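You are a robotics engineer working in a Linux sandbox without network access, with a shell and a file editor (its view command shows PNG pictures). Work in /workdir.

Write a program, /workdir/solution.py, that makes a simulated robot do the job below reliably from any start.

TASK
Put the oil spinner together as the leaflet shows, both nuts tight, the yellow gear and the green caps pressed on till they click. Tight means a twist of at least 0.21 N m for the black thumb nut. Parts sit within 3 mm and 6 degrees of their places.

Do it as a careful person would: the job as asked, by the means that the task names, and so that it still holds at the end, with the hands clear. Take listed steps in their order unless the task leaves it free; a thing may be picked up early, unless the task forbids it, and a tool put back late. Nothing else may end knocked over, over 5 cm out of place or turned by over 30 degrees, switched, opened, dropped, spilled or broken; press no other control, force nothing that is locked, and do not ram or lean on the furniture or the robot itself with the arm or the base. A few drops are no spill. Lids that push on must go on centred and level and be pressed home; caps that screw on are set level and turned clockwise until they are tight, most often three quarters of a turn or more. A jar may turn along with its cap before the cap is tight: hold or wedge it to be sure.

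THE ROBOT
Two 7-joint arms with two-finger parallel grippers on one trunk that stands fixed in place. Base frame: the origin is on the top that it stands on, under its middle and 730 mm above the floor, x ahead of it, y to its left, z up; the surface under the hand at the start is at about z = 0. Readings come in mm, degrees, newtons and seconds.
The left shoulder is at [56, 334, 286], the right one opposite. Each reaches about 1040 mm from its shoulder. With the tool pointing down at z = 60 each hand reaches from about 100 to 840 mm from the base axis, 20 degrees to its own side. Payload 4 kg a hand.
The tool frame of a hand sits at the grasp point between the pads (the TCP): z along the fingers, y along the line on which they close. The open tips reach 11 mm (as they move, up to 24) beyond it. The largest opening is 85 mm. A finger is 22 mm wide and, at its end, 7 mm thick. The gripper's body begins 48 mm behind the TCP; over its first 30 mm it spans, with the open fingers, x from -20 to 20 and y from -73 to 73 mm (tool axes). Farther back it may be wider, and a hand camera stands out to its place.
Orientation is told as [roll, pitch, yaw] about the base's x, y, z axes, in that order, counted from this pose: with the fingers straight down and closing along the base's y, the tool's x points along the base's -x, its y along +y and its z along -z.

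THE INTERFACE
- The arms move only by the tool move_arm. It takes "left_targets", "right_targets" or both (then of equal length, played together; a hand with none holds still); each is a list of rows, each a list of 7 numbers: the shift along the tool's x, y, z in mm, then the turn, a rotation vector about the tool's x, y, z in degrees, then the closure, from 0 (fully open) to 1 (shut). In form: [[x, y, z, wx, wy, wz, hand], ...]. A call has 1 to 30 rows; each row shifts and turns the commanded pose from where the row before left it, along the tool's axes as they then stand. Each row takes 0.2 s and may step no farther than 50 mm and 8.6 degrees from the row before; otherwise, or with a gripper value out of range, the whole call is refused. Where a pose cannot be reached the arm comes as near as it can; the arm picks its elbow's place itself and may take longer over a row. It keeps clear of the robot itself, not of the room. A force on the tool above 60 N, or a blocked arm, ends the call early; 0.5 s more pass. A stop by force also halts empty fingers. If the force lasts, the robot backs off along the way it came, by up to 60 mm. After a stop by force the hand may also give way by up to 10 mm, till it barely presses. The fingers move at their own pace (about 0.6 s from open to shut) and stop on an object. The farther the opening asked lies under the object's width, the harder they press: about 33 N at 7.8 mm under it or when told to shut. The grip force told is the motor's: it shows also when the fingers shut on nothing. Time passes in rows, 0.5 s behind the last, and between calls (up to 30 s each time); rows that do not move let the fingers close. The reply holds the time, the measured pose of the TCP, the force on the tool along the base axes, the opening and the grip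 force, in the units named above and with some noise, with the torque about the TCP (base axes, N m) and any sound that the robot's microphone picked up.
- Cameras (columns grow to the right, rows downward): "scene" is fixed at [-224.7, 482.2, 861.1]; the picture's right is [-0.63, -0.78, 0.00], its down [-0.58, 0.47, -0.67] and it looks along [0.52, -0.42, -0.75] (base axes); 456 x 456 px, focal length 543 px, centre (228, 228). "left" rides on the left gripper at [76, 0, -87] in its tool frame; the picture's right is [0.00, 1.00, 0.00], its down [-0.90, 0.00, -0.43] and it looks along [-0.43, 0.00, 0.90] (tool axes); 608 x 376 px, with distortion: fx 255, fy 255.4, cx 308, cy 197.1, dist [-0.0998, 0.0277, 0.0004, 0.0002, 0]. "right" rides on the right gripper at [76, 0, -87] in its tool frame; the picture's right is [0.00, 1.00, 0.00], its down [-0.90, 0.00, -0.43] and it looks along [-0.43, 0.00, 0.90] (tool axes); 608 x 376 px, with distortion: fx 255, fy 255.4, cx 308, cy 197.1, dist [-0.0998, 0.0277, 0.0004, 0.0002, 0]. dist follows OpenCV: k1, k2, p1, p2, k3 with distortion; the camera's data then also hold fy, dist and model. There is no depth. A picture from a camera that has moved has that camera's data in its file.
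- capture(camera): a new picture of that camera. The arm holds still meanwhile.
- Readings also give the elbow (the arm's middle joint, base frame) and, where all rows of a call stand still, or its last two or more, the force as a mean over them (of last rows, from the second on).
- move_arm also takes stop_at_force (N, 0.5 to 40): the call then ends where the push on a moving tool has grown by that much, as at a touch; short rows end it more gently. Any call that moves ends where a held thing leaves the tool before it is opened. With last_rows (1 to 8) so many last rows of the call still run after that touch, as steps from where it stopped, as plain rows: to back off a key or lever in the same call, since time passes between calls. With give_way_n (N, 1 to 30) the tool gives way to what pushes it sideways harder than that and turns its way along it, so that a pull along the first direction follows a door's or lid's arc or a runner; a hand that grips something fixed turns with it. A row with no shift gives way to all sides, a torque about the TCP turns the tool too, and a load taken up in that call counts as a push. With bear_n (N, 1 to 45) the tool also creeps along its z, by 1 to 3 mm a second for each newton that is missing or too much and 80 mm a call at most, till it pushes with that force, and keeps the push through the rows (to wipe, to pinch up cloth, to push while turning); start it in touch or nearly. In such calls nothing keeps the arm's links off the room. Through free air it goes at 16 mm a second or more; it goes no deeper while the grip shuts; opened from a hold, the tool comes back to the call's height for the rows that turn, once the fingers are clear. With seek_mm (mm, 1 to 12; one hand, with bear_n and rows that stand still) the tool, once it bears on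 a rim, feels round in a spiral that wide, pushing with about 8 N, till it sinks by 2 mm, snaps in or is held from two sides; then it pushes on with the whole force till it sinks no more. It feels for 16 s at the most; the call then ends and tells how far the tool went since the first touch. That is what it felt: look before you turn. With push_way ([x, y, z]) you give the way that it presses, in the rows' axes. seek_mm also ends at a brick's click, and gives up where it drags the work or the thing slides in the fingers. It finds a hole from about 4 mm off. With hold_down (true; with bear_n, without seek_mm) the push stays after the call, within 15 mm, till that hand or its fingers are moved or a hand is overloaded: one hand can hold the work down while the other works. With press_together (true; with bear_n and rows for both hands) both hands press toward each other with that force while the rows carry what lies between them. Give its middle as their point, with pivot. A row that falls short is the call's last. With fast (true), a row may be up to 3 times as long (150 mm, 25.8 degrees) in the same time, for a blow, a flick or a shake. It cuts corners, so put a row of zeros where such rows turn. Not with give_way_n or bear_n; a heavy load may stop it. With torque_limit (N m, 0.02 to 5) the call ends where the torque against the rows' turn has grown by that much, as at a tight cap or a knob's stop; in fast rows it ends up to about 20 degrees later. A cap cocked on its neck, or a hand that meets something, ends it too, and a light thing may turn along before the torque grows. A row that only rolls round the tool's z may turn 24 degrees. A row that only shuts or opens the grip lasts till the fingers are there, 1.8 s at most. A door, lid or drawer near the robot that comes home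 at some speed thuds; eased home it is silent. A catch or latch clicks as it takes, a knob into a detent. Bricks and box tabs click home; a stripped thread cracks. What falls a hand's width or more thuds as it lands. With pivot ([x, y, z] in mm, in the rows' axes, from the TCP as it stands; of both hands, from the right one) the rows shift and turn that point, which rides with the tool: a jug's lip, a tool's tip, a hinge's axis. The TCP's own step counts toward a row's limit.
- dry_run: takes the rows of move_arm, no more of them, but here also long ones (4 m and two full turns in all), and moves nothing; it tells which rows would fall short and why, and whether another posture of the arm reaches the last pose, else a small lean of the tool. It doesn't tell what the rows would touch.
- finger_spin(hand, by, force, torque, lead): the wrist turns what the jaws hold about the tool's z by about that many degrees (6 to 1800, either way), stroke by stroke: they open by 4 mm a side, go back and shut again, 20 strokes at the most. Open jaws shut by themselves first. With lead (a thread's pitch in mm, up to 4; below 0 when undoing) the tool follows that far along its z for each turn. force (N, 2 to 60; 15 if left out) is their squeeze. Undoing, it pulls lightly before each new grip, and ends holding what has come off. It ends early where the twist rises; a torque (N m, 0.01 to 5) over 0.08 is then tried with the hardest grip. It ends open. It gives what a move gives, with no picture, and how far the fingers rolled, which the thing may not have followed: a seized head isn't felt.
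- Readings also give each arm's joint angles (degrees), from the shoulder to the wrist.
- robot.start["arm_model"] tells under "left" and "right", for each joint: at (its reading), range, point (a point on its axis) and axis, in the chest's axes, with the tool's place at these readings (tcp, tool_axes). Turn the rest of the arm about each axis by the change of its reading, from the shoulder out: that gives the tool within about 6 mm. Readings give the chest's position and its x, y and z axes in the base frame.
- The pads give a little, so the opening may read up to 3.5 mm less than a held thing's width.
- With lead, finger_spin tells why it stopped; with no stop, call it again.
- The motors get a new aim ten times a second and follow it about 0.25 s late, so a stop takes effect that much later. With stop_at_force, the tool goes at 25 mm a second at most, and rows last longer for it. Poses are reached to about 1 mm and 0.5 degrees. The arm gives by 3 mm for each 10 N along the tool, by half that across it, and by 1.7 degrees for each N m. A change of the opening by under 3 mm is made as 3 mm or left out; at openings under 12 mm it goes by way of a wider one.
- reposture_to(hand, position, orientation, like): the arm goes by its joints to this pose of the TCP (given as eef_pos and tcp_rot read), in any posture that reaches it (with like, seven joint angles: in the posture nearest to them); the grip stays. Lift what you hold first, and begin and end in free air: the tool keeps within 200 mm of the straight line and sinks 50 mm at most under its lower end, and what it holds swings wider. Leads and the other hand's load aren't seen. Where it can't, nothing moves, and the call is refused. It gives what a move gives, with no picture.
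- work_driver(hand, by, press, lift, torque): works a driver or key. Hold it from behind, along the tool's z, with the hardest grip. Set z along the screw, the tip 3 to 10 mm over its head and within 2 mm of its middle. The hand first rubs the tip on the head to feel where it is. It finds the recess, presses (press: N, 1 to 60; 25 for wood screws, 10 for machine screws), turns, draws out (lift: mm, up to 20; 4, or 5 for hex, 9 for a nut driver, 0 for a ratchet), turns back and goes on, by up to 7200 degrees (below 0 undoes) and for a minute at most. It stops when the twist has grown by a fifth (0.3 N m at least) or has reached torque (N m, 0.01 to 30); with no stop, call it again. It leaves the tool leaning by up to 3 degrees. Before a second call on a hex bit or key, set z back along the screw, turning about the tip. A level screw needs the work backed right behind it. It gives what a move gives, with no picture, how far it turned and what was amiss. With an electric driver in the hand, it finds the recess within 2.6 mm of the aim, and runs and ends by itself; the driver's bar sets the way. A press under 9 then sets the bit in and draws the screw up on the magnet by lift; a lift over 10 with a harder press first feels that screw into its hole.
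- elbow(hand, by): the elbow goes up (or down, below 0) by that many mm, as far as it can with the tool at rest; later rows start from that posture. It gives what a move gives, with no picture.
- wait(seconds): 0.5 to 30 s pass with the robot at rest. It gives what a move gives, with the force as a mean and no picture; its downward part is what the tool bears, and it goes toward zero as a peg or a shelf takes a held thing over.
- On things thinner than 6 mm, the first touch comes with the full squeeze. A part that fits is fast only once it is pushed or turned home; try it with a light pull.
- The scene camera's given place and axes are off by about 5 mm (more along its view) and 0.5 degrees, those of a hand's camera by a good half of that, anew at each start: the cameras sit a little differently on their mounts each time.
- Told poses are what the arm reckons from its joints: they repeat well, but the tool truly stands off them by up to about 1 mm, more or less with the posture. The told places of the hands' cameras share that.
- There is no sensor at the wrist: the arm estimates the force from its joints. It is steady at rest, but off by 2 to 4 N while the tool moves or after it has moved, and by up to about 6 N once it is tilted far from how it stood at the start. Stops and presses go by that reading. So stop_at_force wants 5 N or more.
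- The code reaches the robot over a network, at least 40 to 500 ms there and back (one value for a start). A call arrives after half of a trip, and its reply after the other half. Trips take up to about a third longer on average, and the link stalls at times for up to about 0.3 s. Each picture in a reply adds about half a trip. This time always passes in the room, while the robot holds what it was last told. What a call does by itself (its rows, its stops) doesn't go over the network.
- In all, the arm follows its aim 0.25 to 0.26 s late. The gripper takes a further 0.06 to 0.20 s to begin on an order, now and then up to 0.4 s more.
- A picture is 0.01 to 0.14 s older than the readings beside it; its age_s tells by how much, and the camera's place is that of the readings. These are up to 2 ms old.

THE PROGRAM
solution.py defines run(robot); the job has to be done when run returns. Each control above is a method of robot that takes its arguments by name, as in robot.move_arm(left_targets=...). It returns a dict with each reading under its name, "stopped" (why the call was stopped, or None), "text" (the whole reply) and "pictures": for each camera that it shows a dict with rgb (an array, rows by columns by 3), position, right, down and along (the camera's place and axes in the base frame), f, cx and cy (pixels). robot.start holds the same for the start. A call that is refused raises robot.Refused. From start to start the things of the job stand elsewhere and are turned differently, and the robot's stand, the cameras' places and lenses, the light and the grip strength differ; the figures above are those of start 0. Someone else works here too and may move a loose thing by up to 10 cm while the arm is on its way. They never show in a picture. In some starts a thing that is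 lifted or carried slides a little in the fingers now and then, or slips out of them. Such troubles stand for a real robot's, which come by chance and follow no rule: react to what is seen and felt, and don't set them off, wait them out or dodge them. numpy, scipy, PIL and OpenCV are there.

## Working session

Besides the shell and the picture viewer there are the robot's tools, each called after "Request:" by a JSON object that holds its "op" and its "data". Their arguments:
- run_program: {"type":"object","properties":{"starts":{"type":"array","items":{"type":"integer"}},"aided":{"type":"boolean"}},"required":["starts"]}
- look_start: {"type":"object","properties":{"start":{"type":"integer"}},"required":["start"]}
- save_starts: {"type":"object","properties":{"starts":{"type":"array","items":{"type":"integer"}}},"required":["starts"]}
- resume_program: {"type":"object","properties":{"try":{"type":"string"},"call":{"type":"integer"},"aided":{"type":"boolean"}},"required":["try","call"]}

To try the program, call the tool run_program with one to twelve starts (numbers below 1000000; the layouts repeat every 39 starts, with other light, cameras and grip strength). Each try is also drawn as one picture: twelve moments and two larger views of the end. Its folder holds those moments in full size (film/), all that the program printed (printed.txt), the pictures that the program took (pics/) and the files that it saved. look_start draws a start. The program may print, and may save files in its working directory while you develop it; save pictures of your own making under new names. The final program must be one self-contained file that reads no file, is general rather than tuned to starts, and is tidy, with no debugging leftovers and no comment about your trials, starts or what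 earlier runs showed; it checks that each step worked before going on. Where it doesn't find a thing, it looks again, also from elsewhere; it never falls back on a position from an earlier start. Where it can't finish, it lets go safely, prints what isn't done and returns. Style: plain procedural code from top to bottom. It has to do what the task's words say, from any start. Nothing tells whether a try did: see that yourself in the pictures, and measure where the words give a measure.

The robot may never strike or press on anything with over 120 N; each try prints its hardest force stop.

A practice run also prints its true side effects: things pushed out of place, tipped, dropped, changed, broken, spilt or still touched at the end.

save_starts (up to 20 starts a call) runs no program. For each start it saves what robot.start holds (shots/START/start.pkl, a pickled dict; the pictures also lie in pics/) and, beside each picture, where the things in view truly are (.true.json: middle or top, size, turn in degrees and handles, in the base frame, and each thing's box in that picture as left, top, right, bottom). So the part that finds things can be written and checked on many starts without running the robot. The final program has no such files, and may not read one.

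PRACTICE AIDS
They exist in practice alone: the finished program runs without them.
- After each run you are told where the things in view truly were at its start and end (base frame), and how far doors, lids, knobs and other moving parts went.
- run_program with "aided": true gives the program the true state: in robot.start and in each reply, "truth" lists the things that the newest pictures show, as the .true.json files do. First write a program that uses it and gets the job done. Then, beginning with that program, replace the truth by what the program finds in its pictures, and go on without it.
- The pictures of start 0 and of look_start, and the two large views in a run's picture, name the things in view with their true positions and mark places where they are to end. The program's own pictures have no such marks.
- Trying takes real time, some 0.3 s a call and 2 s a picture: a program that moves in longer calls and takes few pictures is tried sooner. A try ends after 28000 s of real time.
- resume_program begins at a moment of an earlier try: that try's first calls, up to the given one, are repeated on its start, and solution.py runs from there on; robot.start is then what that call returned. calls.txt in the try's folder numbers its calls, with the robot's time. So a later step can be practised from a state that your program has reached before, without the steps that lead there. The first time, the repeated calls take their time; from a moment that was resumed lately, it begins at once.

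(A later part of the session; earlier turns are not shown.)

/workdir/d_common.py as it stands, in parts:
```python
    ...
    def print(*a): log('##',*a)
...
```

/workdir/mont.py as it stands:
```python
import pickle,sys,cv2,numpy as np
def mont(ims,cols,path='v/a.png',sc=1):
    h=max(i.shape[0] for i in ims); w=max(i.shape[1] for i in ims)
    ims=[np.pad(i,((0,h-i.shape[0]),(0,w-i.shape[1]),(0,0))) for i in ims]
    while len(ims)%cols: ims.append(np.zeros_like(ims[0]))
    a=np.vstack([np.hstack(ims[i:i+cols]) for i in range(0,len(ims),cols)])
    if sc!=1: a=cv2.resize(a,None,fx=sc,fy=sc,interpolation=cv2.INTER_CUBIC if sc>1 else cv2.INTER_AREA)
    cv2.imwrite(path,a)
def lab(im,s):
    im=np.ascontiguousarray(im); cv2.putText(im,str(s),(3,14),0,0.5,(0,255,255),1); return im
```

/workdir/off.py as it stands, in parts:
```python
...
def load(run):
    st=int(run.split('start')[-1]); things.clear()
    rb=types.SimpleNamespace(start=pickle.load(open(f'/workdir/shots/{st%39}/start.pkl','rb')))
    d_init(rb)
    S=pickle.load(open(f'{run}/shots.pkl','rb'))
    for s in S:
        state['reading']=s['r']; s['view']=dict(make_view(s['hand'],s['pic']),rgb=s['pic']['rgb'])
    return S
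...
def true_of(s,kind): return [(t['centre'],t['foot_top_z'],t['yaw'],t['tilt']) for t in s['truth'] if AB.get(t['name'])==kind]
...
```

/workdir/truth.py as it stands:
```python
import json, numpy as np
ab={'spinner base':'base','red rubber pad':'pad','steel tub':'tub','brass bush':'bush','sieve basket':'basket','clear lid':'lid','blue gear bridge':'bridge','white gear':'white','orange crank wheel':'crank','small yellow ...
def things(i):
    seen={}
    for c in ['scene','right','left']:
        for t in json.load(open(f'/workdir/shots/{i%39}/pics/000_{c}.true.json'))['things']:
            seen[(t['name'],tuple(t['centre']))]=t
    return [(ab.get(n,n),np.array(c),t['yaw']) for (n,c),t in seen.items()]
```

Request:
{"op": "run_program", "data": {"starts": [38,23,146,105,110,202], "aided": true}}

```text
start 38: the program ran to its end; ended at 822 s after 413 calls; force stops 0; side effects: none; picture: runs/036_start38/film.png
truly, at the start (base frame, mm): spinner base middle [263.0, -5.0, 77.0], turned -83.0 degrees; red rubber pad middle [170.0, -276.0, 5.0], turned 70.0 degrees; steel tub middle [205.0, 308.0, 37.0], turned 85.0 degrees; brass bush middle [314.0, -294.0, 5.0], turned -55.0 degrees; sieve basket middle [389.0, 382.0, 50.0], turned 83.0 degrees; clear lid middle [445.0, -260.0, 13.0], turned -90.0 degrees; blue gear bridge middle [401.0, -37.0, 19.0], turned 81.0 degrees; white gear middle [222.0, -390.0, 6.0], turned -78.0 degrees; orange crank wheel middle [79.0, -166.0, 23.0], turned 68.0 degrees; small yellow gear middle [482.0, -25.0, 12.0], turned 113.0 degrees; black thumb nut middle [390.0, 150.0, 8.0], turned 104.0 degrees; black thumb nut middle [402.0, 229.0, 8.0], turned -134.0 degrees; green axle cap middle [484.0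, 88.0, 9.0], turned -63.0 degrees; green axle cap middle [256.0, 201.0, 9.0], turned 23.0 degrees; leaflet middle [634.0, 10.0, 133.0], turned -90.0 degrees; short brown divider middle [432.0, -480.0, 27.0], turned -90.0 degrees
truly, at the end (base frame, mm): spinner base middle [263.0, -5.0, 77.0], turned -83.0 degrees; steel tub middle [260.0, 24.0, 61.0], turned 63.0 degrees; sieve basket middle [259.0, 25.0, 100.0], turned 16.0 degrees; clear lid middle [419.0, -217.0, 19.0], turned -75.0 degrees; blue gear bridge middle [401.0, -37.0, 19.0], turned 81.0 degrees; white gear middle [222.0, -390.0, 6.0], turned -78.0 degrees; orange crank wheel middle [79.0, -166.0, 23.0], turned 68.0 degrees; small yellow gear middle [482.0, -25.0, 12.0], turned 113.0 degrees; black thumb nut middle [390.0, 150.0, 8.0], turned 104.0 degrees; black thumb nut middle [402.0, 229.0, 8.0], turned -134.0 degrees; green axle cap middle [484.0, 88.0, 9.0], turned -63.0 degrees; green axle cap middle [256.0, 201.0, 9.0], turned 23.0 degrees

start 23: the program ran to its end; ended at 1655 s after 771 calls; force stops 0; side effects: none; picture: runs/036_start23/film.png
truly, at the start (base frame, mm): spinner base middle [245.0, 211.0, 77.0], turned -90.0 degrees; red rubber pad middle [94.0, 233.0, 5.0], turned 107.0 degrees; steel tub middle [70.0, 543.0, 37.0], turned -174.0 degrees; brass bush middle [305.0, -141.0, 5.0], turned 94.0 degrees; sieve basket middle [349.0, 522.0, 50.0], turned 169.0 degrees; clear lid middle [476.0, -98.0, 13.0], turned 81.0 degrees; blue gear bridge middle [345.0, 179.0, 19.0], turned -90.0 degrees; white gear middle [352.0, -57.0, 6.0], turned -94.0 degrees; orange crank wheel middle [78.0, 87.0, 23.0], turned 94.0 degrees; small yellow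 gear middle [252.0, 27.0, 12.0], turned -137.0 degrees; black thumb nut middle [410.0, 266.0, 8.0], turned 124.0 degrees; black thumb nut middle [354.0, 370.0, 8.0], turned 175.0 degrees; green axle cap middle [200.0, 16.0, 9.0], turned 94.0 degrees; green axle cap middle [401.0, 208.0, 9.0], turned 133.0 degrees; leaflet middle [584.0, 210.0, 133.0], turned -90.0 degrees; long cream divider middle [458.0, -280.0, 27.0], turned -90.0 degrees
truly, at the end (base frame, mm): spinner base middle [245.0, 211.0, 77.0], turned -90.0 degrees; steel tub middle [245.0, 239.0, 61.0], turned 169.0 degrees; sieve basket middle [245.0, 240.0, 100.0], turned 110.0 degrees; clear lid middle [244.0, 240.0, 105.0], turned 126.0 degrees; blue gear bridge middle [244.0, 212.0, 141.0], turned -90.0 degrees; white gear middle [245.0, 210.0, 140.0], turned -125.0 degrees; orange crank wheel middle [244.0, 160.0, 157.0], turned -90.0 degrees; small yellow gear middle [245.0, 240.0, 147.0], turned -120.0 degrees; black thumb nut middle [245.0, 90.0, 142.0], turned 69.0 degrees; black thumb nut middle [245.0, 332.0, 142.0], turned 146.0 degrees; green axle cap middle [244.0, 211.0, 156.0], turned 83.0 degrees; green axle cap middle [244.0, 161.0, 156.0], turned 110.0 degrees

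start 146: the program ran to its end; ended at 2929 s after 1591 calls; force stops 0; side effects: none; picture: runs/036_start146/film.png
truly, at the start (base frame, mm): spinner base middle [176.0, 90.0, 77.0], turned -97.0 degrees; red rubber pad middle [133.0, -142.0, 5.0], turned -152.0 degrees; steel tub middle [249.0, 484.0, 37.0], turned 94.0 degrees; brass bush middle [248.0, -160.0, 5.0], turned -12.0 degrees; sieve basket middle [456.0, 457.0, 50.0], turned -9.0 degrees; clear lid middle [538.0, -201.0, 13.0], turned 86.0 degrees; blue gear bridge middle [405.0, 111.0, 19.0], turned -90.0 degrees; white gear middle [461.0, 64.0, 6.0], turned 179.0 degrees; orange crank wheel middle [343.0, -156.0, 23.0], turned -7.0 degrees; small yellow gear middle [299.0, 88.0, 12.0], turned -17.0 degrees; black thumb nut middle [354.0, 55.0, 8.0], turned -145.0 degrees; black thumb nut middle [312.0, 193.0, 8.0], turned -118.0 degrees; green axle cap middle [336.0, 143.0, 9.0], turned -47.0 degrees; green axle cap middle [364.0, 306.0, 9.0], turned 99.0 degrees; leaflet middle [617.0, 118.0, 133.0], turned -86.0 degrees; short brown divider middle [432.0, -380.0, 27.0], turned -90.0 degrees
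truly, at the end (base frame, mm): spinner base middle [172.0, 92.0, 77.0], turned -96.0 degrees; steel tub middle [175.0, 121.0, 61.0], turned 50.0 degrees; sieve basket middle [175.0, 121.0, 100.0], turned -88.0 degrees; clear lid middle [175.0, 120.0, 105.0], turned -147.0 degrees; blue gear bridge middle [379.0, -30.0, 11.0], turned -135.0 degrees; white gear middle [475.0, 51.0, 6.0], turned -176.0 degrees; orange crank wheel middle [343.0, -156.0, 23.0], turned -7.0 degrees; small yellow gear middle [314.0, 143.0, 12.0], turned -30.0 degrees; black thumb nut middle [356.0, 53.0, 8.0], turned -154.0 degrees; black thumb nut middle [312.0, 193.0, 8.0], turned -118.0 degrees; green axle cap middle [336.0, 143.0, 9.0], turned -47.0 degrees; green axle cap middle [364.0, 306.0, 9.0], turned 99.0 degrees

start 105: the program ran to its end; ended at 1860 s after 747 calls; force stops 0; side effects: none; picture: runs/036_start105/film.png
truly, at the start (base frame, mm): spinner base middle [300.0, 108.0, 77.0], turned -89.0 degrees; red rubber pad middle [163.0, 95.0, 5.0], turned -68.0 degrees; steel tub middle [197.0, 435.0, 37.0], turned -82.0 degrees; brass bush middle [237.0, -212.0, 5.0], turned -172.0 degrees; sieve basket middle [394.0, 410.0, 50.0], turned 9.0 degrees; clear lid middle [489.0, -178.0, 13.0], turned -85.0 degrees; blue gear bridge middle [400.0, 112.0, 19.0], turned -91.0 degrees; white gear middle [91.0, -159.0, 6.0], turned 118.0 degrees; orange crank wheel middle [287.0, -112.0, 23.0], turned -51.0 degrees; small yellow gear middle [176.0, -80.0, 12.0], turned 101.0 degrees; black thumb nut middle [111.0, 239.0, 8.0], turned -40.0 degrees; black thumb nut middle [356.0, 292.0, 8.0], turned -97.0 degrees; green axle cap middle [410.0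, 275.0, 9.0], turned 67.0 degrees; green axle cap middle [470.0, 57.0, 9.0], turned -44.0 degrees; leaflet middle [616.0, 145.0, 133.0], turned -93.0 degrees; short brown divider middle [432.0, -380.0, 27.0], turned -90.0 degrees
truly, at the end (base frame, mm): spinner base middle [300.0, 108.0, 77.0], turned -89.0 degrees; steel tub middle [299.0, 137.0, 61.0], turned 101.0 degrees; sieve basket middle [299.0, 137.0, 100.0], turned -54.0 degrees; clear lid middle [299.0, 137.0, 105.0], turned -84.0 degrees; blue gear bridge middle [300.0, 108.0, 141.0], turned -89.0 degrees; white gear middle [301.0, 107.0, 140.0], turned 112.0 degrees; orange crank wheel middle [302.0, 57.0, 157.0], turned -89.0 degrees; small yellow gear middle [299.0, 137.0, 147.0], turned 119.0 degrees; black thumb nut middle [302.0, -13.0, 142.0], turned 146.0 degrees; black thumb nut middle [298.0, 229.0, 142.0], turned -168.0 degrees; green axle cap middle [301.0, 57.0, 156.0], turned -2.0 degrees; green axle cap middle [300.0, 107.0, 156.0], turned 62.0 degrees

start 110: the program ran to its end; ended at 1387 s after 612 calls; force stops 0; side effects: none; picture: runs/036_start110/film.png
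truly, at the start (base frame, mm): spinner base middle [145.0, 620.0, 77.0], turned -18.0 degrees; red rubber pad middle [237.0, 476.0, 5.0], turned 81.0 degrees; steel tub middle [196.0, 868.0, 37.0], turned -117.0 degrees; brass bush middle [353.0, 119.0, 5.0], turned -13.0 degrees; sieve basket middle [400.0, 813.0, 50.0], turned 168.0 degrees; clear lid middle [439.0, 256.0, 13.0], turned -91.0 degrees; blue gear bridge middle [330.0, 511.0, 19.0], turned -89.0 degrees; white gear middle [392.0, 456.0, 6.0], turned 101.0 degrees; orange crank wheel middle [192.0, 204.0, 23.0], turned -23.0 degrees; small yellow gear middle [336.0, 260.0, 12.0], turned -75.0 degrees; black thumb nut middle [465.0, 647.0, 8.0], turned -11.0 degrees; black thumb nut middle [470.0, 459.0, 8.0], turned -71.0 degrees; green axle cap middle [486.0, 514.0, 9.0], turned 124.0 degrees; green axle cap middle [489.0, 566.0, 9.0], turned 67.0 degrees; pink fried cracker middle [346.0, 20.0, 38.0], turned -90.0 degrees; yellow fried cracker middle [290.0, 20.0, 38.0], turned -90.0 degrees
truly, at the end (base frame, mm): spinner base middle [145.0, 620.0, 77.0], turned -18.0 degrees; steel tub middle [117.0, 628.0, 61.0], turned -148.0 degrees; sieve basket middle [118.0, 629.0, 100.0], turned 177.0 degrees; clear lid middle [117.0, 629.0, 105.0], turned 5.0 degrees; blue gear bridge middle [146.0, 620.0, 141.0], turned -18.0 degrees; white gear middle [147.0, 620.0, 140.0], turned -113.0 degrees; orange crank wheel middle [194.0, 604.0, 157.0], turned -18.0 degrees; small yellow gear middle [118.0, 629.0, 147.0], turned -64.0 degrees; black thumb nut middle [30.0, 657.0, 142.0], turned -85.0 degrees; black thumb nut middle [260.0, 582.0, 142.0], turned -83.0 degrees; green axle cap middle [146.0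, 620.0, 156.0], turned 106.0 degrees; green axle cap middle [194.0, 604.0, 156.0], turned -111.0 degrees

start 202: the program ran to its end; ended at 1703 s after 776 calls; force stops 0; side effects: none; picture: runs/036_start202/film.png
truly, at the start (base frame, mm): spinner base middle [189.0, 177.0, 77.0], turned -169.0 degrees; red rubber pad middle [127.0, 40.0, 5.0], turned 18.0 degrees; steel tub middle [197.0, 382.0, 37.0], turned 86.0 degrees; brass bush middle [123.0, -85.0, 5.0], turned 23.0 degrees; sieve basket middle [409.0, 475.0, 50.0], turned -86.0 degrees; clear lid middle [384.0, -105.0, 13.0], turned -177.0 degrees; blue gear bridge middle [430.0, 241.0, 19.0], turned -93.0 degrees; white gear middle [362.0, 34.0, 6.0], turned -139.0 degrees; orange crank wheel middle [250.0, -144.0, 23.0], turned 167.0 degrees; small yellow gear middle [367.0, 310.0, 12.0], turned 7.0 degrees; black thumb nut middle [260.0, 612.0, 8.0], turned -80.0 degrees; black thumb nut middle [489.0, 354.0, 8.0], turned 150.0 degrees; green axle cap middle [488.0, 156.0, 9.0], turned -30.0 degrees; green axle cap middle [481.0, 255.0, 9.0], turned -143.0 degrees; leaflet middle [630.0, 209.0, 133.0], turned -90.0 degrees; pink fried cracker middle [346.0, -280.0, 38.0], turned -90.0 degrees
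truly, at the end (base frame, mm): spinner base middle [189.0, 177.0, 77.0], turned -169.0 degrees; steel tub middle [218.0, 183.0, 61.0], turned 97.0 degrees; sieve basket middle [218.0, 182.0, 100.0], turned -149.0 degrees; clear lid middle [218.0, 183.0, 105.0], turned -165.0 degrees; blue gear bridge middle [189.0, 177.0, 141.0], turned -169.0 degrees; white gear middle [188.0, 177.0, 140.0], turned -64.0 degrees; orange crank wheel middle [139.0, 168.0, 157.0], turned -168.0 degrees; small yellow gear middle [218.0, 182.0, 147.0], turned -21.0 degrees; black thumb nut middle [308.0, 200.0, 142.0], turned -161.0 degrees; black thumb nut middle [70.0, 153.0, 142.0], turned -34.0 degrees; green axle cap middle [139.0, 167.0, 156.0], turned -170.0 degrees; green axle cap middle [188.0, 177.0, 156.0], turned 63.0 degrees
```

```bash
cd /workdir && cat rep.py; R=$(ls runs | tail -1 | cut -c1-3); python3 rep.py $R | cut -c1-200 | awk '/=====/{n=0} {n++; if(n<45) print}'
```

```text
import sys,re,glob
# short report of runs
for d in sorted(sum((glob.glob('/workdir/runs/'+a+'*') for a in sys.argv[1:]),[])):
    try: L=re.sub(r'np.float\d+\((.*?)\)',r'\1',open(d+'/log.txt').read()).split('\n')
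    except Exception: continue
    print('=====',d.split('/')[-1]); kind=''; tb=None; takes=[]
    for i,l in enumerate(L):
        if l.startswith('== STEP'): kind=l.split()[-1]
        if l.startswith('TAKE'):
            w=l.split(); takes.append(w[1][:3]+':'+w[2][0]+w[4].split('.')[0]+('/t'+w[6] if w[6]!='0' else ''))
        if l.startswith(('##','CRASH')): print('  ',i,l[:170])
        if l.startswith('LOCATE'):
            m=re.match(r'LOCATE (\w+) ([\d.]+) \[(.*?), (.*?), (.*?)\] (\S+) \[(.*)\] \[',l)
            tr=re.findall(r'-?[\d.]+',m[7]); e=((float(m[3])-float(tr[0]))**2+(float(m[4])-float(tr[1]))**2)**.5 if tr else -1
            if float(m[2])<0.45 or e>7 or takes: print('  ',i,l[:130])
        if 'true-believed' in l: tb=[float(x) for x in re.search(r'\[(.*)\]',l)[1].split()]; tl=l.split()[-1]; tk=l.split()[1]
        if 'seen-believed' in l:
            u=[float(x) for x in re.search(r'used \[(.*)\]',l)[1].split()]; sup=max([float(x) for x in re.findall(r'\(([\d.]+),',l)] or [0])
            if any(u) or sup<0.45 or tb and (max(map(abs,tb))>2.5 or float(tl)>4 and tk not in('x',) and '/t' not in takes[-1]): print('  ',i,'hold',takes[-1],'true',tb,tb and tl,'used',u,'sup',sup)
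            tb=None
        if 'INSPECT' in l and min(float(x) for x in re.findall(r'([\d.]+)\)',l))<0.52: print('  ',i,l.strip())
        if 'make_fast' in l or 'thud' in l or 'follow' in l and 'stopped' in l: print('  ',i,kind,re.sub(r'F \[.*?\] ','',l)[:170])
        if 'HOME' in l:
            sup=max(float(x) for x in re.findall(r'\(([\d.]+),',l)); col=float(re.search(r'col (\S+)',l)[1])
            if sup<0.45 or 'False' in l or col<0.4: print('  ',i,l.strip()[:190])
    print('  ',' '.join(takes))
===== 036_start105
   25 ## red pad: the red pad is not where it was
   26 LOCATE pad 0.96 [174.0, 155.0, -0.0] 0 [([175.0, 154.0], 0.0, -66.0, 0)] [0.06, 0.06]
   27 ## LIES pad 3 lean 0 sup 0.63 ev 65 col 1.00 [174.0, 154.0, -0.0] [([175.0, 154.0], 0.0, -66.0, 0)]
   46 ## steel tub: the right hand did not arrive (out of reach)
   53 hold tub:l2 true [-2.2, 0.5, 2.1] 1 used [0.0, 0.0, 0.0] sup 0.44
   214 ## The oil spinner is together.
   215 ## rss 492 cpu 63
   bri:l4 pad:r0 pad:r0 tub:r1 tub:l2 bus:l0 bas:l0 lid:l0 bri:l0 nut:l3 nut:r5/t10 nut:r0 yel:r0 whi:l1 cra:l0 cap:l3 cap:l1
===== 036_start110
   33 hold tub:l0 true [-2.6, 0.9, 1.4] 1 used [0.0, 0.0, 0.0] sup 0.47
   150 hold cra:r1 true [-2.9, 0.1, 0.1] 0 used [0.0, 0.0, 0.0] sup 0.66
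   191 ## The oil spinner is together.
   192 ## rss 495 cpu 46
   pad:l5/t8 tub:l0 bus:l0 bas:l0 lid:l0 bri:l0 nut:l1 nut:l3 yel:l0 whi:l0 cra:r1 cra:l1 cap:l3 cap:l3
===== 036_start146
   3 LOCATE basket 0.79 [454.0, 449.0, 0.0] 0 [([456.0, 457.0], 0.0, -9.0, 0)] [0.13, 0.1]
   4 LOCATE tub 0.73 [252.0, 476.0, 0.0] 0 [([249.0, 484.0], 0.0, 94.0, 0)] [0.09, 0.09]
   7 LOCATE white 0.62 [462.0, 57.0, -0.0] 0 [([461.0, 64.0], 0.0, 179.0, 0)] [0.13, 0.1]
   13 LOCATE cap 0.43 [364.0, 299.0, -0.0] 0 [([364.0, 306.0], 0.0, 99.0, 0)] [0.17, 0.06]
   20 hold pad:l3/t8 true [0.4, 0.1, 0.4] 0 used [-1.5, 0.1, 2.9] sup 0.59
   22 hold pad:l3/t8 true [1.4, -0.1, -3.0] 0 used [0.0, 0.0, 0.0] sup 0.59
   33 hold tub:l0 true [0.3, 1.1, 2.1] 1 used [0.0, 0.0, 0.0] sup 0.4
   35 hold tub:l0 true [2.2, 2.1, 2.2] 1 used [1.0, 0.1, 3.6] sup 0.46
   86 hold bri:r1 true [-9.4, 0.0, 0.1] 0 used [0.0, 0.0, 0.0] sup 0.61
   87 bridge 339 t644 follow/travel r [242.9, 99.0, 188.0] op 23.1 0.0 z=162.1 ['stopped in row 5 (right hand): the held thing left the tool; the commanded pose is now the measured on
   88 ## gear bridge: the right hand did not arrive (stopped in row 5 (right hand): the held thing left the tool; the commanded pose is now the measured one)
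   91 HOME bridge False 0.0 [(0.18, [-0.1, 0.1, -0.4]), (0.16, [-0.1, -0.1, 4.9]), (0.15, [-0.3, -0.2, 11.8])] col 0.47 [([379.0, -30.0], -12.0, -135.0, 117)]
   92 LOCATE bridge 0.12 [538.0, 29.0, -0.0] -87 [([379.0, -30.0], -12.0, -135.0, 117)] [0.11, 0.1]
   93 ## LIES bridge 3 lean 0 sup 0.40 ev -19 col 0.46 [542.0, 26.0, -0.0] [([379.0, -30.0], -12.0, -135.0, 117)]
   94 ## LIES bridge 3 lean 0 sup 0.20 ev -143 col 0.85 [346.0, -45.0, 0.0] [([379.0, -30.0], -12.0, -135.0, 117)]
   95 ## LIES bridge 3 lean 0 sup 0.27 ev -116 col 0.67 [529.0, 205.0, -0.0] [([379.0, -30.0], -12.0, -135.0, 117)]
   96 LOCATE bridge 0.13 [349.0, -48.0, 0.0] 45 [([379.0, -30.0], -12.0, -135.0, 117)] [0.1, 0.08]
   97 ## LIES bridge 3 lean 0 sup 0.26 ev -124 col 0.81 [350.0, -47.0, -4.0] [([379.0, -30.0], -12.0, -135.0, 117)]
   98 ## LIES bridge 3 lean 0 sup 0.34 ev -68 col 0.29 [542.0, 11.0, 0.0] [([379.0, -30.0], -12.0, -135.0, 117)]
   99 ## LIES bridge 3 lean 0 sup 0.30 ev -95 col 0.49 [530.0, 190.0, 0.0] [([379.0, -30.0], -12.0, -135.0, 117)]
   100 ## LIES bridge 3 lean 0 sup 0.15 ev -140 col 0.91 [124.0, -34.0, 14.0] [([379.0, -30.0], -12.0, -135.0, 117)]
   101 ## gear bridge: the gear bridge cannot be found
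   102 LOCATE bridge 0.12 [348.0, -48.0, 0.0] 44 [([379.0, -30.0], -12.0, -135.0, 117)] [0.07, 0.07]
   103 ## LIES bridge 3 lean 0 sup 0.20 ev -161 col 0.77 [342.0, -56.0, -4.0] [([379.0, -30.0], -12.0, -135.0, 117)]
   104 LOCATE bridge 0.16 [355.0, -39.0, 0.0] 44 [([379.0, -30.0], -12.0, -135.0, 117)] [0.12, 0.08]
   105 ## LIES bridge 3 lean 0 sup 0.24 ev -131 col 0.89 [349.0, -48.0, -4.0] [([379.0, -30.0], -12.0, -135.0, 117)]
   106 ## LIES bridge 3 lean 0 sup 0.42 ev -11 col 0.39 [542.0, 24.0, 0.0] [([379.0, -30.0], -12.0, -135.0, 117)]
   107 ## LIES bridge 3 lean 0 sup 0.14 ev -201 col 0.14 [126.0, 135.0, 102.0] [([379.0, -30.0], -12.0, -135.0, 117)]
   108 ## LIES bridge 3 lean 0 sup 0.28 ev -108 col 0.62 [529.0, 205.0, 0.0] [([379.0, -30.0], -12.0, -135.0, 117)]
   109 ## gear bridge: the gear bridge cannot be found
   110 LOCATE bridge 0.10 [348.0, -52.0, 0.0] 44 [([379.0, -30.0], -12.0, -135.0, 117)] [0.07, 0.06]
   111 ## LIES bridge 3 lean 0 sup 0.22 ev -155 col 0.86 [349.0, -47.0, 0.0] [([379.0, -30.0], -12.0, -135.0, 117)]
   112 LOCATE bridge 0.14 [541.0, 13.0, -0.0] -87 [([379.0, -30.0], -12.0, -135.0, 117)] [0.13, 0.1]
   113 ## LIES bridge 3 lean 0 sup 0.41 ev -16 col 0.29 [543.0, 14.0, -0.0] [([379.0, -30.0], -12.0, -135.0, 117)]
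   114 ## LIES bridge 3 lean 0 sup 0.26 ev -122 col 0.86 [349.0, -47.0, 0.0] [([379.0, -30.0], -12.0, -135.0, 117)]
   115 ## LIES bridge 3 lean 0 sup 0.29 ev -100 col 0.57 [530.0, 189.0, -0.0] [([379.0, -30.0], -12.0, -135.0, 117)]
   116 ## LIES bridge 3 lean 0 sup 0.14 ev -148 col 0.93 [125.0, -34.0, 14.0] [([379.0, -30.0], -12.0, -135.0, 117)]
   117 ## gear bridge: the gear bridge cannot be found
   118 LOCATE bridge 0.12 [348.0, -48.0, 0.0] 44 [([379.0, -30.0], -12.0, -135.0, 117)] [0.07, 0.07]
   119 ## LIES bridge 3 lean 0 sup 0.21 ev -168 col 0.87 [345.0, -54.0, -0.0] [([379.0, -30.0], -12.0, -135.0, 117)]
   120 LOCATE bridge 0.12 [542.0, 13.0, 0.0] -87 [([379.0, -30.0], -12.0, -135.0, 117)] [0.12, 0.09]
   121 ## LIES bridge 3 lean 0 sup 0.41 ev -13 col 0.15 [543.0, 15.0, 0.0] [([379.0, -30.0], -12.0, -135.0, 117)]
   122 ## LIES bridge 3 lean 0 sup 0.24 ev -135 col 0.80 [348.0, -49.0, -4.0] [([379.0, -30.0], -12.0, -135.0, 117)]
===== 036_start202
   19 hold pad:r4/t10 true [-0.9, -0.2, 0.8] 0 used [-1.4, 0.1, 2.7] sup 0.53
   28 hold pad:r0 true [-0.6, -0.6, 0.4] 0 used [-1.8, 0.2, 2.4] sup 0.53
   30 hold pad:r0 true [1.2, 0.1, -2.8] 0 used [0.0, 0.0, 0.0] sup 0.54
   67 hold bas:l1 true [-2.6, 1.5, -0.4] 0 used [0.0, 0.0, 0.0] sup 0.81
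   69 hold bas:l1 true [-3.1, 0.4, 0.1] 0 used [0.0, 0.0, 0.0] sup 0.71
   161 white 570 t1355 follow/travel l [309.2, 54.5, 151.0] op 25.6 0.0 z=125.6 ['stopped in row 11 (left hand): the held thing left the tool; the commanded pose is now the measured o
   162 ## white gear: the left hand did not arrive (stopped in row 11 (left hand): the held thing left the tool; the commanded pose is now the measured one)
   164 LOCATE white 0.89 [316.0, 54.0, -0.0] 0 [([315.0, 54.0], 0.0, -135.0, 0)] [0.16, 0.16]
   165 ## LIES white 3 lean 0 sup 0.76 ev 83 col 0.91 [316.0, 55.0, -0.0] [([315.0, 54.0], 0.0, -135.0, 0)]
   174 hold whi:l1 true [-0.4, -0.3, -4.6] 0 used [-0.5, -0.3, -3.6] sup 0.74
   219 ## The oil spinner is together.
   220 ## rss 530 cpu 57
   pad:r4/t10 pad:r0 tub:r0 bus:r1 bas:l1 lid:l0 bri:r4 nut:l1 nut:l4/t10 nut:r2 yel:l1 whi:l1 whi:l1 cra:r2 cap:r3 cap:r3
===== 036_start23
   0 LOCATE base 0.42 [241.0, 208.0, -0.0] -89 [([245.0, 211.0], 0.0, -90.0, 0)] [0.1, 0.1]
   4 LOCATE tub 0.29 [73.0, 527.0, -0.0] 0 [([70.0, 543.0], 0.0, -174.0, 0)] [0.1, 0.09]
   13 LOCATE cap 0.44 [398.0, 210.0, -0.0] 0 [([401.0, 208.0], 0.0, 133.0, 0)] [0.16, 0.08]
   15 ## LIES tub 3 lean 0 sup 0.56 ev 81 col -1.00 [73.0, 541.0, 0.0] [([70.0, 543.0], 0.0, -174.0, 0)]
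   54 hold tub:l0 true [-1.3, 2.7, 1.4] 1 used [0.0, 0.0, 0.0] sup 0.47
   141 INSPECT left [([242.7, 211.8], -89.66, 0.51), ([242.5, 211.7], -89.43, 0.63)]
   223 ## The oil spinner is together.
   224 ## rss 464 cpu 64
   pad:r5/t10 pad:r0 tub:l8/t10 tub:l0 bus:r1 bas:l1 lid:r1 bri:r13 nut:l1 nut:l1 yel:l9/t20 yel:l2 whi:l0 cra:r4/t10 cra:l1 cap:r3 cap:r1
===== 036_start38
   20 hold pad:l1 true [-0.1, 0.1, 0.7] 0 used [-1.3, -0.0, 2.7] sup 0.58
   22 hold pad:l1 true [1.7, -0.3, -3.0] 0 used [0.0, 0.0, 0.0] sup 0.63
   48 ## brass bush: the brass bush is not where it was
   49 LOCATE bush 0.80 [335.0, -211.0, -0.0] 0 [([334.0, -211.0], 0.0, -54.0, 0)] [0.12, 0.1]
   50 ## LIES bush 3 lean 0 sup 0.78 ev 74 col 0.99 [335.0, -211.0, -0.0] [([334.0, -211.0], 0.0, -54.0, 0)]
   83 lid 372 t716 follow/travel l [408.3, -202.8, 127.8] op 23.1 0.0 z=91.6 ['stopped in row 7 (left hand): the held thing left the tool; the commanded pose is now the measured on
   84 ## lid: the left hand did not arrive (stopped in row 7 (left hand): the held thing left the tool; the commanded pose is now the measured one)
   86 LOCATE lid 0.83 [420.0, -217.0, 0.0] 0 [([419.0, -217.0], -2.0, -75.0, 5)] [0.29, 0.22]
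   87 ## LIES lid 3 lean 175 sup 0.73 ev 106 col -1.00 [419.0, -216.0, 16.0] [([419.0, -217.0], -2.0, -75.0, 5)]
   89 ## lid: no hand can take the lid
   91 ## lid: no hand can take the lid
   93 ## lid: no hand can take the lid
   95 ## lid: no hand can take the lid
   97 ## lid: no hand can take the lid
   99 ## lid: no hand can take the lid
   101 ## lid: no hand can take the lid
   102 ## Not put on: lid, gear bridge, thumb nut, thumb nut, yellow gear, white gear, crank wheel, green cap, green cap
   103 ## rss 440 cpu 73
   pad:l1 tub:r0 bus:l1 bus:r2 bas:l0 lid:l0
```

```bash
cd /workdir && cat x1.py d_common.py off.py
```

```text
_run=run
def run(robot):
    d_hook(); d_hook2()
    try: _run(robot)
    except Exception as e:
        import traceback; log('CRASH',traceback.format_exc()[-900:])
    finally:
        import resource; log('## rss',resource.getrusage(0).ru_maxrss//1000,'cpu',round(time.process_time())); d_dump()


# ---- dev only
import pickle, time, builtins
AB={'spinner base':'base','red rubber pad':'pad','steel tub':'tub','brass bush':'bush','sieve basket':'basket','clear lid':'lid','blue gear bridge':'bridge','white gear':'white','orange crank wheel':'crank','small yellow gear':'yellow','black thumb nut':'nut','green axle cap':'cap','leaflet':'leaf'}
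SHOTS=[]; DEV=dict(log=None,n=0)
def d_init(robot):
    state.update(robot=robot, reading=robot.start, held=None, clutter=np.zeros(MAP_SIZE,np.float32), table=np.zeros(MAP_SIZE,bool), whim=0.0, heard='', dice=np.random.default_rng(0))
    state['inspected by']=None; read_arms()
def d_truth(tr):
    for t in tr:
        k=AB.get(t['name'])
        if k in SHAPES:
            p=level_pose(t['centre'][0],t['centre'][1],t['foot_top_z'][0],t['yaw'])
            if not any(x['kind']==k and (COUNT[k]==1 or apart(x['pose'],p)<5) for x in things): things.append(dict(kind=k,pose=p,step=None,lost=False,fast=False))
        elif k=='leaf': state['leaf']=t['centre']
def d_stub(lx,ly):
    X,Y=np.meshgrid(MAP_LOW[0]+CELL*np.arange(MAP_SIZE[0]),MAP_LOW[1]+CELL*np.arange(MAP_SIZE[1]),indexing='ij')
    dx=lx-634; room=(X>-110+dx)&(X<745+dx)&(Y<ly+510)&(Y>ly-1190)
    ob=(X>lx-112)&(abs(Y-ly)<215)|(Y<ly-440)&(X>200+dx)
    inside=cv2.distanceTransform((ob|~room).astype(np.uint8),cv2.DIST_L2,5)*CELL
    state['clutter']=np.select([~room,inside>0],[WALL,np.minimum(60+1.8*inside,270)]).astype(np.float32); state['table']=(inside==0)&~under_robot()
def log(*a):
    if DEV['log']: builtins.print(*a,file=DEV['log'],flush=True)
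def d_hook():
    global command, look, print
    DEV['log']=open('log.txt','w'); _command=command; _look=look
    def print(*a): log('##',*a)
    def command(name,**k):
        import sys
        r=_command(name,**k); DEV['n']+=1; DEV['last']=r
        h=k.get('hand') or ('left' if 'left_targets' in k else 'right')
        f=sys._getframe(1); st=[]
        while f and len(st)<4: st.append(f.f_code.co_name); f=f.f_back
        st=[s for s in st if s not in('send_rows','look','_look')]
        if name!='capture':
            extra=[l for l in r['text'].split('\n') if not l.startswith(('t:','left_','right_','chest')) and 'joints allow' not in l]
            if (extra and st[0]!='raise_elbow') or st[0] not in('follow','raise_elbow','reposture') and not(st[0]=='set_fingers' and r[h+'_grasp_force']<3 and not state['held']):
                log(DEV['n'],'t%.0f'%r['t'],'/'.join(st[:2]),h[0],r[h+'_eef_pos'],'F',r[h+'_force'],'op',r[h+'_opening'],r[h+'_grasp_force'],('z=%.1f'%held_pose(h)[2,3] if state['held'] else ''),[e.replace('the force on the tool changed by as much as was asked; the commanded pose now lies on the row\'s line, as far along as the tool got','FORCE')[:200] for e in extra] or '')
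        return r
    def look(cam):
        import sys
        v=_look(cam); r=DEV['last']; tag=sys._getframe(1).f_code.co_name
        SHOTS.append(dict(tag=tag,n=DEV['n'],hand=cam,pic=r['pictures'][cam],r={k:x for k,x in state['reading'].items() if k not in('pictures','text','arm_model','truth')},truth=r.get('truth'),things=pickle.loads(pickle.dumps(things)),held=state['held'] and state['held']['kind'],mounts={h:state[h]['mount'].copy() for h in HANDS}))
        if state['held'] and r.get('truth'):
            k=state['held']['kind']; p=held_pose(cam)
            c=[t for t in r['truth'] if AB.get(t['name'])==k]
            if c:
                t=min(c,key=lambda t:np.hypot(*(t['centre'][:2]-p[:2,3])))
                log('     true-believed',k,((np.array([*t['centre'][:2],t['foot_top_z'][0]])-p[:3,3])@tool(cam)[:3,:3]).round(1),'tilt',t['tilt'])
        return v
def d_dump(): pickle.dump(SHOTS,open('shots.pkl','wb'))

def d_hook2():
    global on_peg, check_hold, inspect, refine_fit, do_step, colour_at, take, matches, how_it_lies, set_down
    _sh,_ch,_in,_rf,_ds,_ca,_tk,_bm,_hl,_sd=on_peg,check_hold,inspect,refine_fit,do_step,colour_at,take,matches,how_it_lies,set_down
    def refine_fit(views,group,*a,**k):
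        _rf(views,group,*a,**k); DEV['fit'].append((group[0]['pose'].copy(),group[0]['support']))
    def colour_at(*a):
        DEV['col']=_ca(*a); return DEV['col']
    def tr(kind,pose):
        c=[t for s in SHOTS[-25:] for t in (s['truth'] or []) if AB.get(t['name'])==kind]
        if COUNT[kind]==2: c=sorted(c[::-1][:8 if len(SHOTS)>45 else None],key=lambda t:np.hypot(*(t['centre'][:2]-pose[:2,3])))[:1]
        return [(t['centre'][:2],t['foot_top_z'][0],t['yaw'],t['tilt']) for t in c[-1:]]
    def on_peg(views,thing,step):
        DEV['fit']=[]; DEV['col']=-1; ok=_sh(views,thing,step)
        log('   HOME',thing['kind'],ok,thing['pose'][2,3].round(1),[(round(s,2),(p[:3,3]-seat_pose(step)[:3,3]).round(1).tolist()) for p,s in DEV['fit']],'col %.2f'%DEV['col'],tr(thing['kind'],thing['pose'])); return ok
    def check_hold(hand,view):
        p0=held_pose(hand); DEV['fit']=[]; DEV['col']=-1; R=tool(hand)[:3,:3]
        try: _ch(hand,view)
        finally: log('     seen-believed',[(round(s,2),((p[:3,3]-p0[:3,3])@R).round(1).tolist()) for p,s in DEV['fit']],'used',((held_pose(hand)[:3,3]-p0[:3,3])@R).round(1),'col %.2f'%DEV['col'])
    def inspect(hand,x):
        v=_in(hand,x); log('   INSPECT',hand,[(t['pose'][:2,3].round(1).tolist(),round(yaw_of(t['pose']),2),round(t['support'],2)) for t in things if t['kind']=='base' or t['kind']=='bridge' and t['step']]); return v
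    def matches(views,kind,places):
        m=_bm(views,kind,places); s,p=(m+[(0,np.eye(4))])[0]
        log('LOCATE',kind,'%.2f'%s,p[:3,3].round().tolist(),round(yaw_of(p)),tr(kind,p),[round(float(x[0]),2) for x in m[1:3]]); return m
    def how_it_lies(views,kind,pose):
        b=_hl(views,kind,pose); DEV['col']=-1; has_its_colour(views,b)
        log('## LIES',kind,len(views),'lean %.0f sup %.2f ev %.0f col %.2f'%(lean_of(b['pose']),b['support'],b['evidence'],DEV['col']),b['pose'][:3,3].round().tolist(),tr(kind,b['pose'])); return b
    def set_down(hand,pose): log('PUT',pose[:3,3].round().tolist(),'lean %.0f'%lean_of(pose)); _sd(hand,pose)
    def do_step(step): log('== STEP',step['kind']); _ds(step)
    def take(thing,way): log('TAKE',thing['kind'],way['hand'],'cost %.1f'%way['cost'],'tilt %.0f'%np.degrees(np.arccos(min(1,-way['in_hand'][2,2]))),'w',way['width'],'open',way['open']); _tk(thing,way)
    DEV['fit']=[]
# offline harness
import glob,pickle,sys,types
import numpy as np, cv2
from mont import mont, lab
np.set_printoptions(suppress=True,precision=2,linewidth=170)
import os
for f in sorted(glob.glob('/workdir/src/p*.py'))+['/workdir/d_common.py']: exec(compile(open(f).read(),f,'exec'))
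import truth as TR
def load(run):
    st=int(run.split('start')[-1]); things.clear()
    rb=types.SimpleNamespace(start=pickle.load(open(f'/workdir/shots/{st%39}/start.pkl','rb')))
    d_init(rb)
    S=pickle.load(open(f'{run}/shots.pkl','rb'))
    for s in S:
        state['reading']=s['r']; s['view']=dict(make_view(s['hand'],s['pic']),rgb=s['pic']['rgb'])
    return S
def truth_things(S):
    things.clear()
    for s in S:
        if s.get('truth'): d_truth(s['truth'])
    for t in things: t['true']=t['pose'].copy()
def overlay(view,group,c=None,w=70,sc=3):
    if c is None: c=project(view,carry(group[0]['pose'],[0,0,8.]))
    M=np.array([[sc,0,(w-c[0])*sc],[0,sc,(w-c[1])*sc]],float)
    im=cv2.warpAffine(view['rgb'][...,::-1].astype(np.uint8),M,(2*w*sc,2*w*sc),flags=cv2.INTER_CUBIC)
    for t in group:
        s=scan_edges(view,t,3)
        if s:
            for p in s['pixels']: cv2.circle(im,tuple(np.round((M@[*p,1])*16).astype(int)),14,(0,255,0) if t['kind']!='cap' else (255,0,255),-1,cv2.LINE_AA,4)
    return im

def restore(s):
    things[:]=pickle.loads(pickle.dumps(s['things'])); state['reading']=s['r']
    for h in HANDS: state[h]['mount']=s['mounts'][h]
    state['held']=None
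    for t in things:
        if 'in_hand' in t: t['hold']=dict(in_hand=t['in_hand'],width=GRIPS[t['kind']][0])
    if s['held']:
        state['held']=t=min((t for t in things if t['kind']==s['held'] and 'hold' in t and not t['step']),key=lambda t:0 if COUNT[t['kind']]==1 else -t['pose'][2,3]); t['pose']=held_pose(s['hand'])
def true_of(s,kind): return [(t['centre'],t['foot_top_z'],t['yaw'],t['tilt']) for t in s['truth'] if AB.get(t['name'])==kind]
def replay_survey(S):
    V=[s['view'] for s in S if s['tag']=='views_from' and not s['things']]
    things.clear()
    for n in range(2,len(V)+1): map_clutter(V[:n])
    return V
def map_image(V=[]):
    H=height_map(); im=cv2.applyColorMap(np.clip(H*0.9,0,255).astype(np.uint8),cv2.COLORMAP_JET); im[H==0]=255; im[H>800]=90
    for v in V:
        i,j=cells(v['tool'][:3,3]); a,b=cells(eye_pose(v)[:3,3]); cv2.circle(im,(int(j),int(i)),6,(0,0,0),-1); cv2.line(im,(int(j),int(i)),(int(b),int(a)),(0,0,0),2)
    return im[::-1,::-1][60:,:]
def replay_to(S,s):
    V=replay_survey(S); restore(next(x for x in S if len(x['things'])>=14)); map_clutter(V); restore(s); return V
```

```bash
cd /workdir && sed -n 70,90p runs/036_start38/log.txt | cut -c1-260; sed -n 76,92p runs/036_start146/log.txt | cut -c1-260; cat > t15.py <<'E'
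from off import *
ims=[]
for run,kind in (('runs/036_start38','lid'),('runs/036_start146','bridge')):
    S=load(run)
    idx=[i for i,s in enumerate(S) if s['held']==kind][-1]
    for s in S[idx+1:idx+9][-6:][:3] if kind=='lid' else S[idx+3:idx+6]:
        ims.append(s['pic']['rgb'][...,::-1]); print(s['tag'],s['n'],true_of(s,kind))
cv2.imwrite('v/a.png',np.vstack([np.hstack([ims[i],ims[i+3]]) for i in range(3)]))
E
python3 t15.py
```

```text
     true-believed basket [-2.1 -0.6 -0.5] tilt 0
     seen-believed [(np.float64(0.87), [-0.7, -0.4, 0.8]), (np.float64(0.87), [-0.8, -0.4, 0.9]), (np.float64(0.6), [0.1, -0.1, 8.3])] used [0. 0. 0.] col -1.00
     true-believed basket [-1.2 -0.4 -0.3] tilt 0
     seen-believed [(np.float64(0.67), [-0.3, -0.6, 0.2]), (np.float64(0.63), [-0.1, -0.3, 3.1]), (np.float64(0.51), [0.5, 0.2, 6.8])] used [0. 0. 0.] col -1.00
343 t672 lower/slide_on l [259.5, 23.9, 144.7] F [-0.2, 0.0, -1.1] op 8.0 41.9 z=49.7 ['stopped in row 22 (left hand): FORCE']
344 t673 set_fingers/let_go l [259.4, 23.9, 144.6] F [-0.4, 0.3, -1.3] op 19.6 0.1 z=49.6 
   INSPECT left [([263.2, -4.4], -83.4, np.float64(0.65))]
   HOME basket True 50.0 [(np.float64(0.77), [-0.1, 0.8, -1.6]), (np.float64(0.77), [-0.1, 0.7, -1.5]), (np.float64(0.46), [0.1, 0.3, 4.7])] col 0.98 [([259.0, 25.0], 50.0, 16.0, 0)]
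== STEP lid
TAKE lid left cost 0.9 tilt 0 w 32 open 46.0
364 t706 lower/take l [445.3, -259.5, 38.6] F [1.4, 1.0, -0.5] op 45.8 0.0  
369 t712 set_fingers/take l [446.0, -259.7, 36.2] F [1.4, 0.9, -1.1] op 30.8 41.4  
     true-believed lid [-0.3 -0.5  0.7] tilt 0
     seen-believed [(np.float64(0.77), [-0.2, -0.9, 0.5]), (np.float64(0.77), [-0.2, -0.9, 0.6]), (np.float64(0.71), [-0.2, -0.9, 0.6])] used [0. 0. 0.] col -1.00
372 t716 follow/travel l [408.3, -202.8, 127.8] F [-0.2, 0.4, -1.2] op 23.1 0.0 z=91.6 ['stopped in row 7 (left hand): the held thing left the tool; the commanded pose is now the measured one']
## lid: the left hand did not arrive (stopped in row 7 (left hand): the held thing left the tool; the commanded pose is now the measured one)
373 t717 set_fingers/let_go l [408.6, -202.7, 127.6] F [-0.1, 0.8, -0.9] op 44.1 0.2 z=91.4 
LOCATE lid 0.83 [420.0, -217.0, 0.0] 0 [([419.0, -217.0], -2.0, -75.0, 5)] [0.29, 0.22]
## LIES lid 3 lean 175 sup 0.73 ev 106 col -1.00 [419.0, -216.0, 16.0] [([419.0, -217.0], -2.0, -75.0, 5)]
== STEP lid
## lid: no hand can take the lid
304 t558 lower/slide_on r [180.8, 120.6, 131.9] F [2.0, -0.7, 1.4] op 29.6 37.4 z=95.1 ['stopped in row 15 (right hand): FORCE']
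305 t559 lower/slide_on r [180.8, 120.7, 131.9] F [1.8, -0.6, 0.8] op 29.6 37.1 z=95.1 ['stopped in row 6 (right hand): FORCE']
306 t577 slide_on/put_on r [181.6, 122.4, 128.9] F [-4.0, -1.3, 6.9] op 29.6 37.1 z=92.1 ['the right tool went since the first touch: [1.0, 1.6, -3.2]']
307 t578 set_fingers/let_go r [181.4, 122.3, 128.9] F [0.3, -0.3, 0.5] op 43.9 0.1 z=92.1 
   INSPECT right [([176.2, 90.6], -97.42, np.float64(0.66))]
   HOME lid True 92.0 [(np.float64(0.83), [0.3, 1.4, -0.0]), (np.float64(0.83), [0.3, 1.4, 0.0]), (np.float64(0.83), [0.3, 1.4, 0.0])] col 0.96 [([180.0, 120.0], 92.0, 137.0, 0)]
== STEP bridge
TAKE bridge right cost 1.2 tilt 0 w 32 open 46.0
328 t613 lower/take r [404.5, 102.2, 27.8] F [1.5, 0.4, 1.4] op 46.3 0.1  
331 t616 set_fingers/take r [405.0, 101.9, 25.9] F [1.0, -0.3, 0.6] op 32.0 31.9  
     true-believed bridge [-9.4  0.   0.1] tilt 0
     seen-believed [(np.float64(0.61), [-0.7, -0.0, 0.4]), (np.float64(0.61), [1.8, -0.0, 0.9]), (np.float64(0.61), [1.7, -0.1, 1.5])] used [0. 0. 0.] col -1.00
339 t644 follow/travel r [242.9, 99.0, 188.0] F [0.9, 0.8, 0.4] op 23.1 0.0 z=162.1 ['stopped in row 5 (right hand): the held thing left the tool; the commanded pose is now the measured one']
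## gear bridge: the right hand did not arrive (stopped in row 5 (right hand): the held thing left the tool; the commanded pose is now the measured one)
340 t645 set_fingers/let_go r [242.7, 99.3, 188.5] F [1.3, 0.9, 0.4] op 44.5 0.1 z=162.6 
   INSPECT right [([172.3, 92.2], -96.06, np.float64(0.65))]
   HOME bridge False 0.0 [(np.float64(0.18), [-0.1, 0.1, -0.4]), (np.float64(0.16), [-0.1, -0.1, 4.9]), (np.float64(0.15), [-0.3, -0.2, 11.8])] col 0.47 [([379.0, -30.0], -12.0, -135.0, 117)]
views_from 380 [([419.0, -217.0, 19.0], [-2.0, 41.0], -75.0, 5)]
views_from 385 [([419.0, -217.0, 19.0], [-2.0, 41.0], -75.0, 5)]
views_from 389 [([419.0, -217.0, 19.0], [-2.0, 41.0], -75.0, 5)]
views_from 354 [([379.0, -30.0, 11.0], [-12.0, 34.0], -135.0, 117)]
views_from 359 [([379.0, -30.0, 11.0], [-12.0, 34.0], -135.0, 117)]
views_from 363 [([379.0, -30.0, 11.0], [-12.0, 34.0], -135.0, 117)]
```

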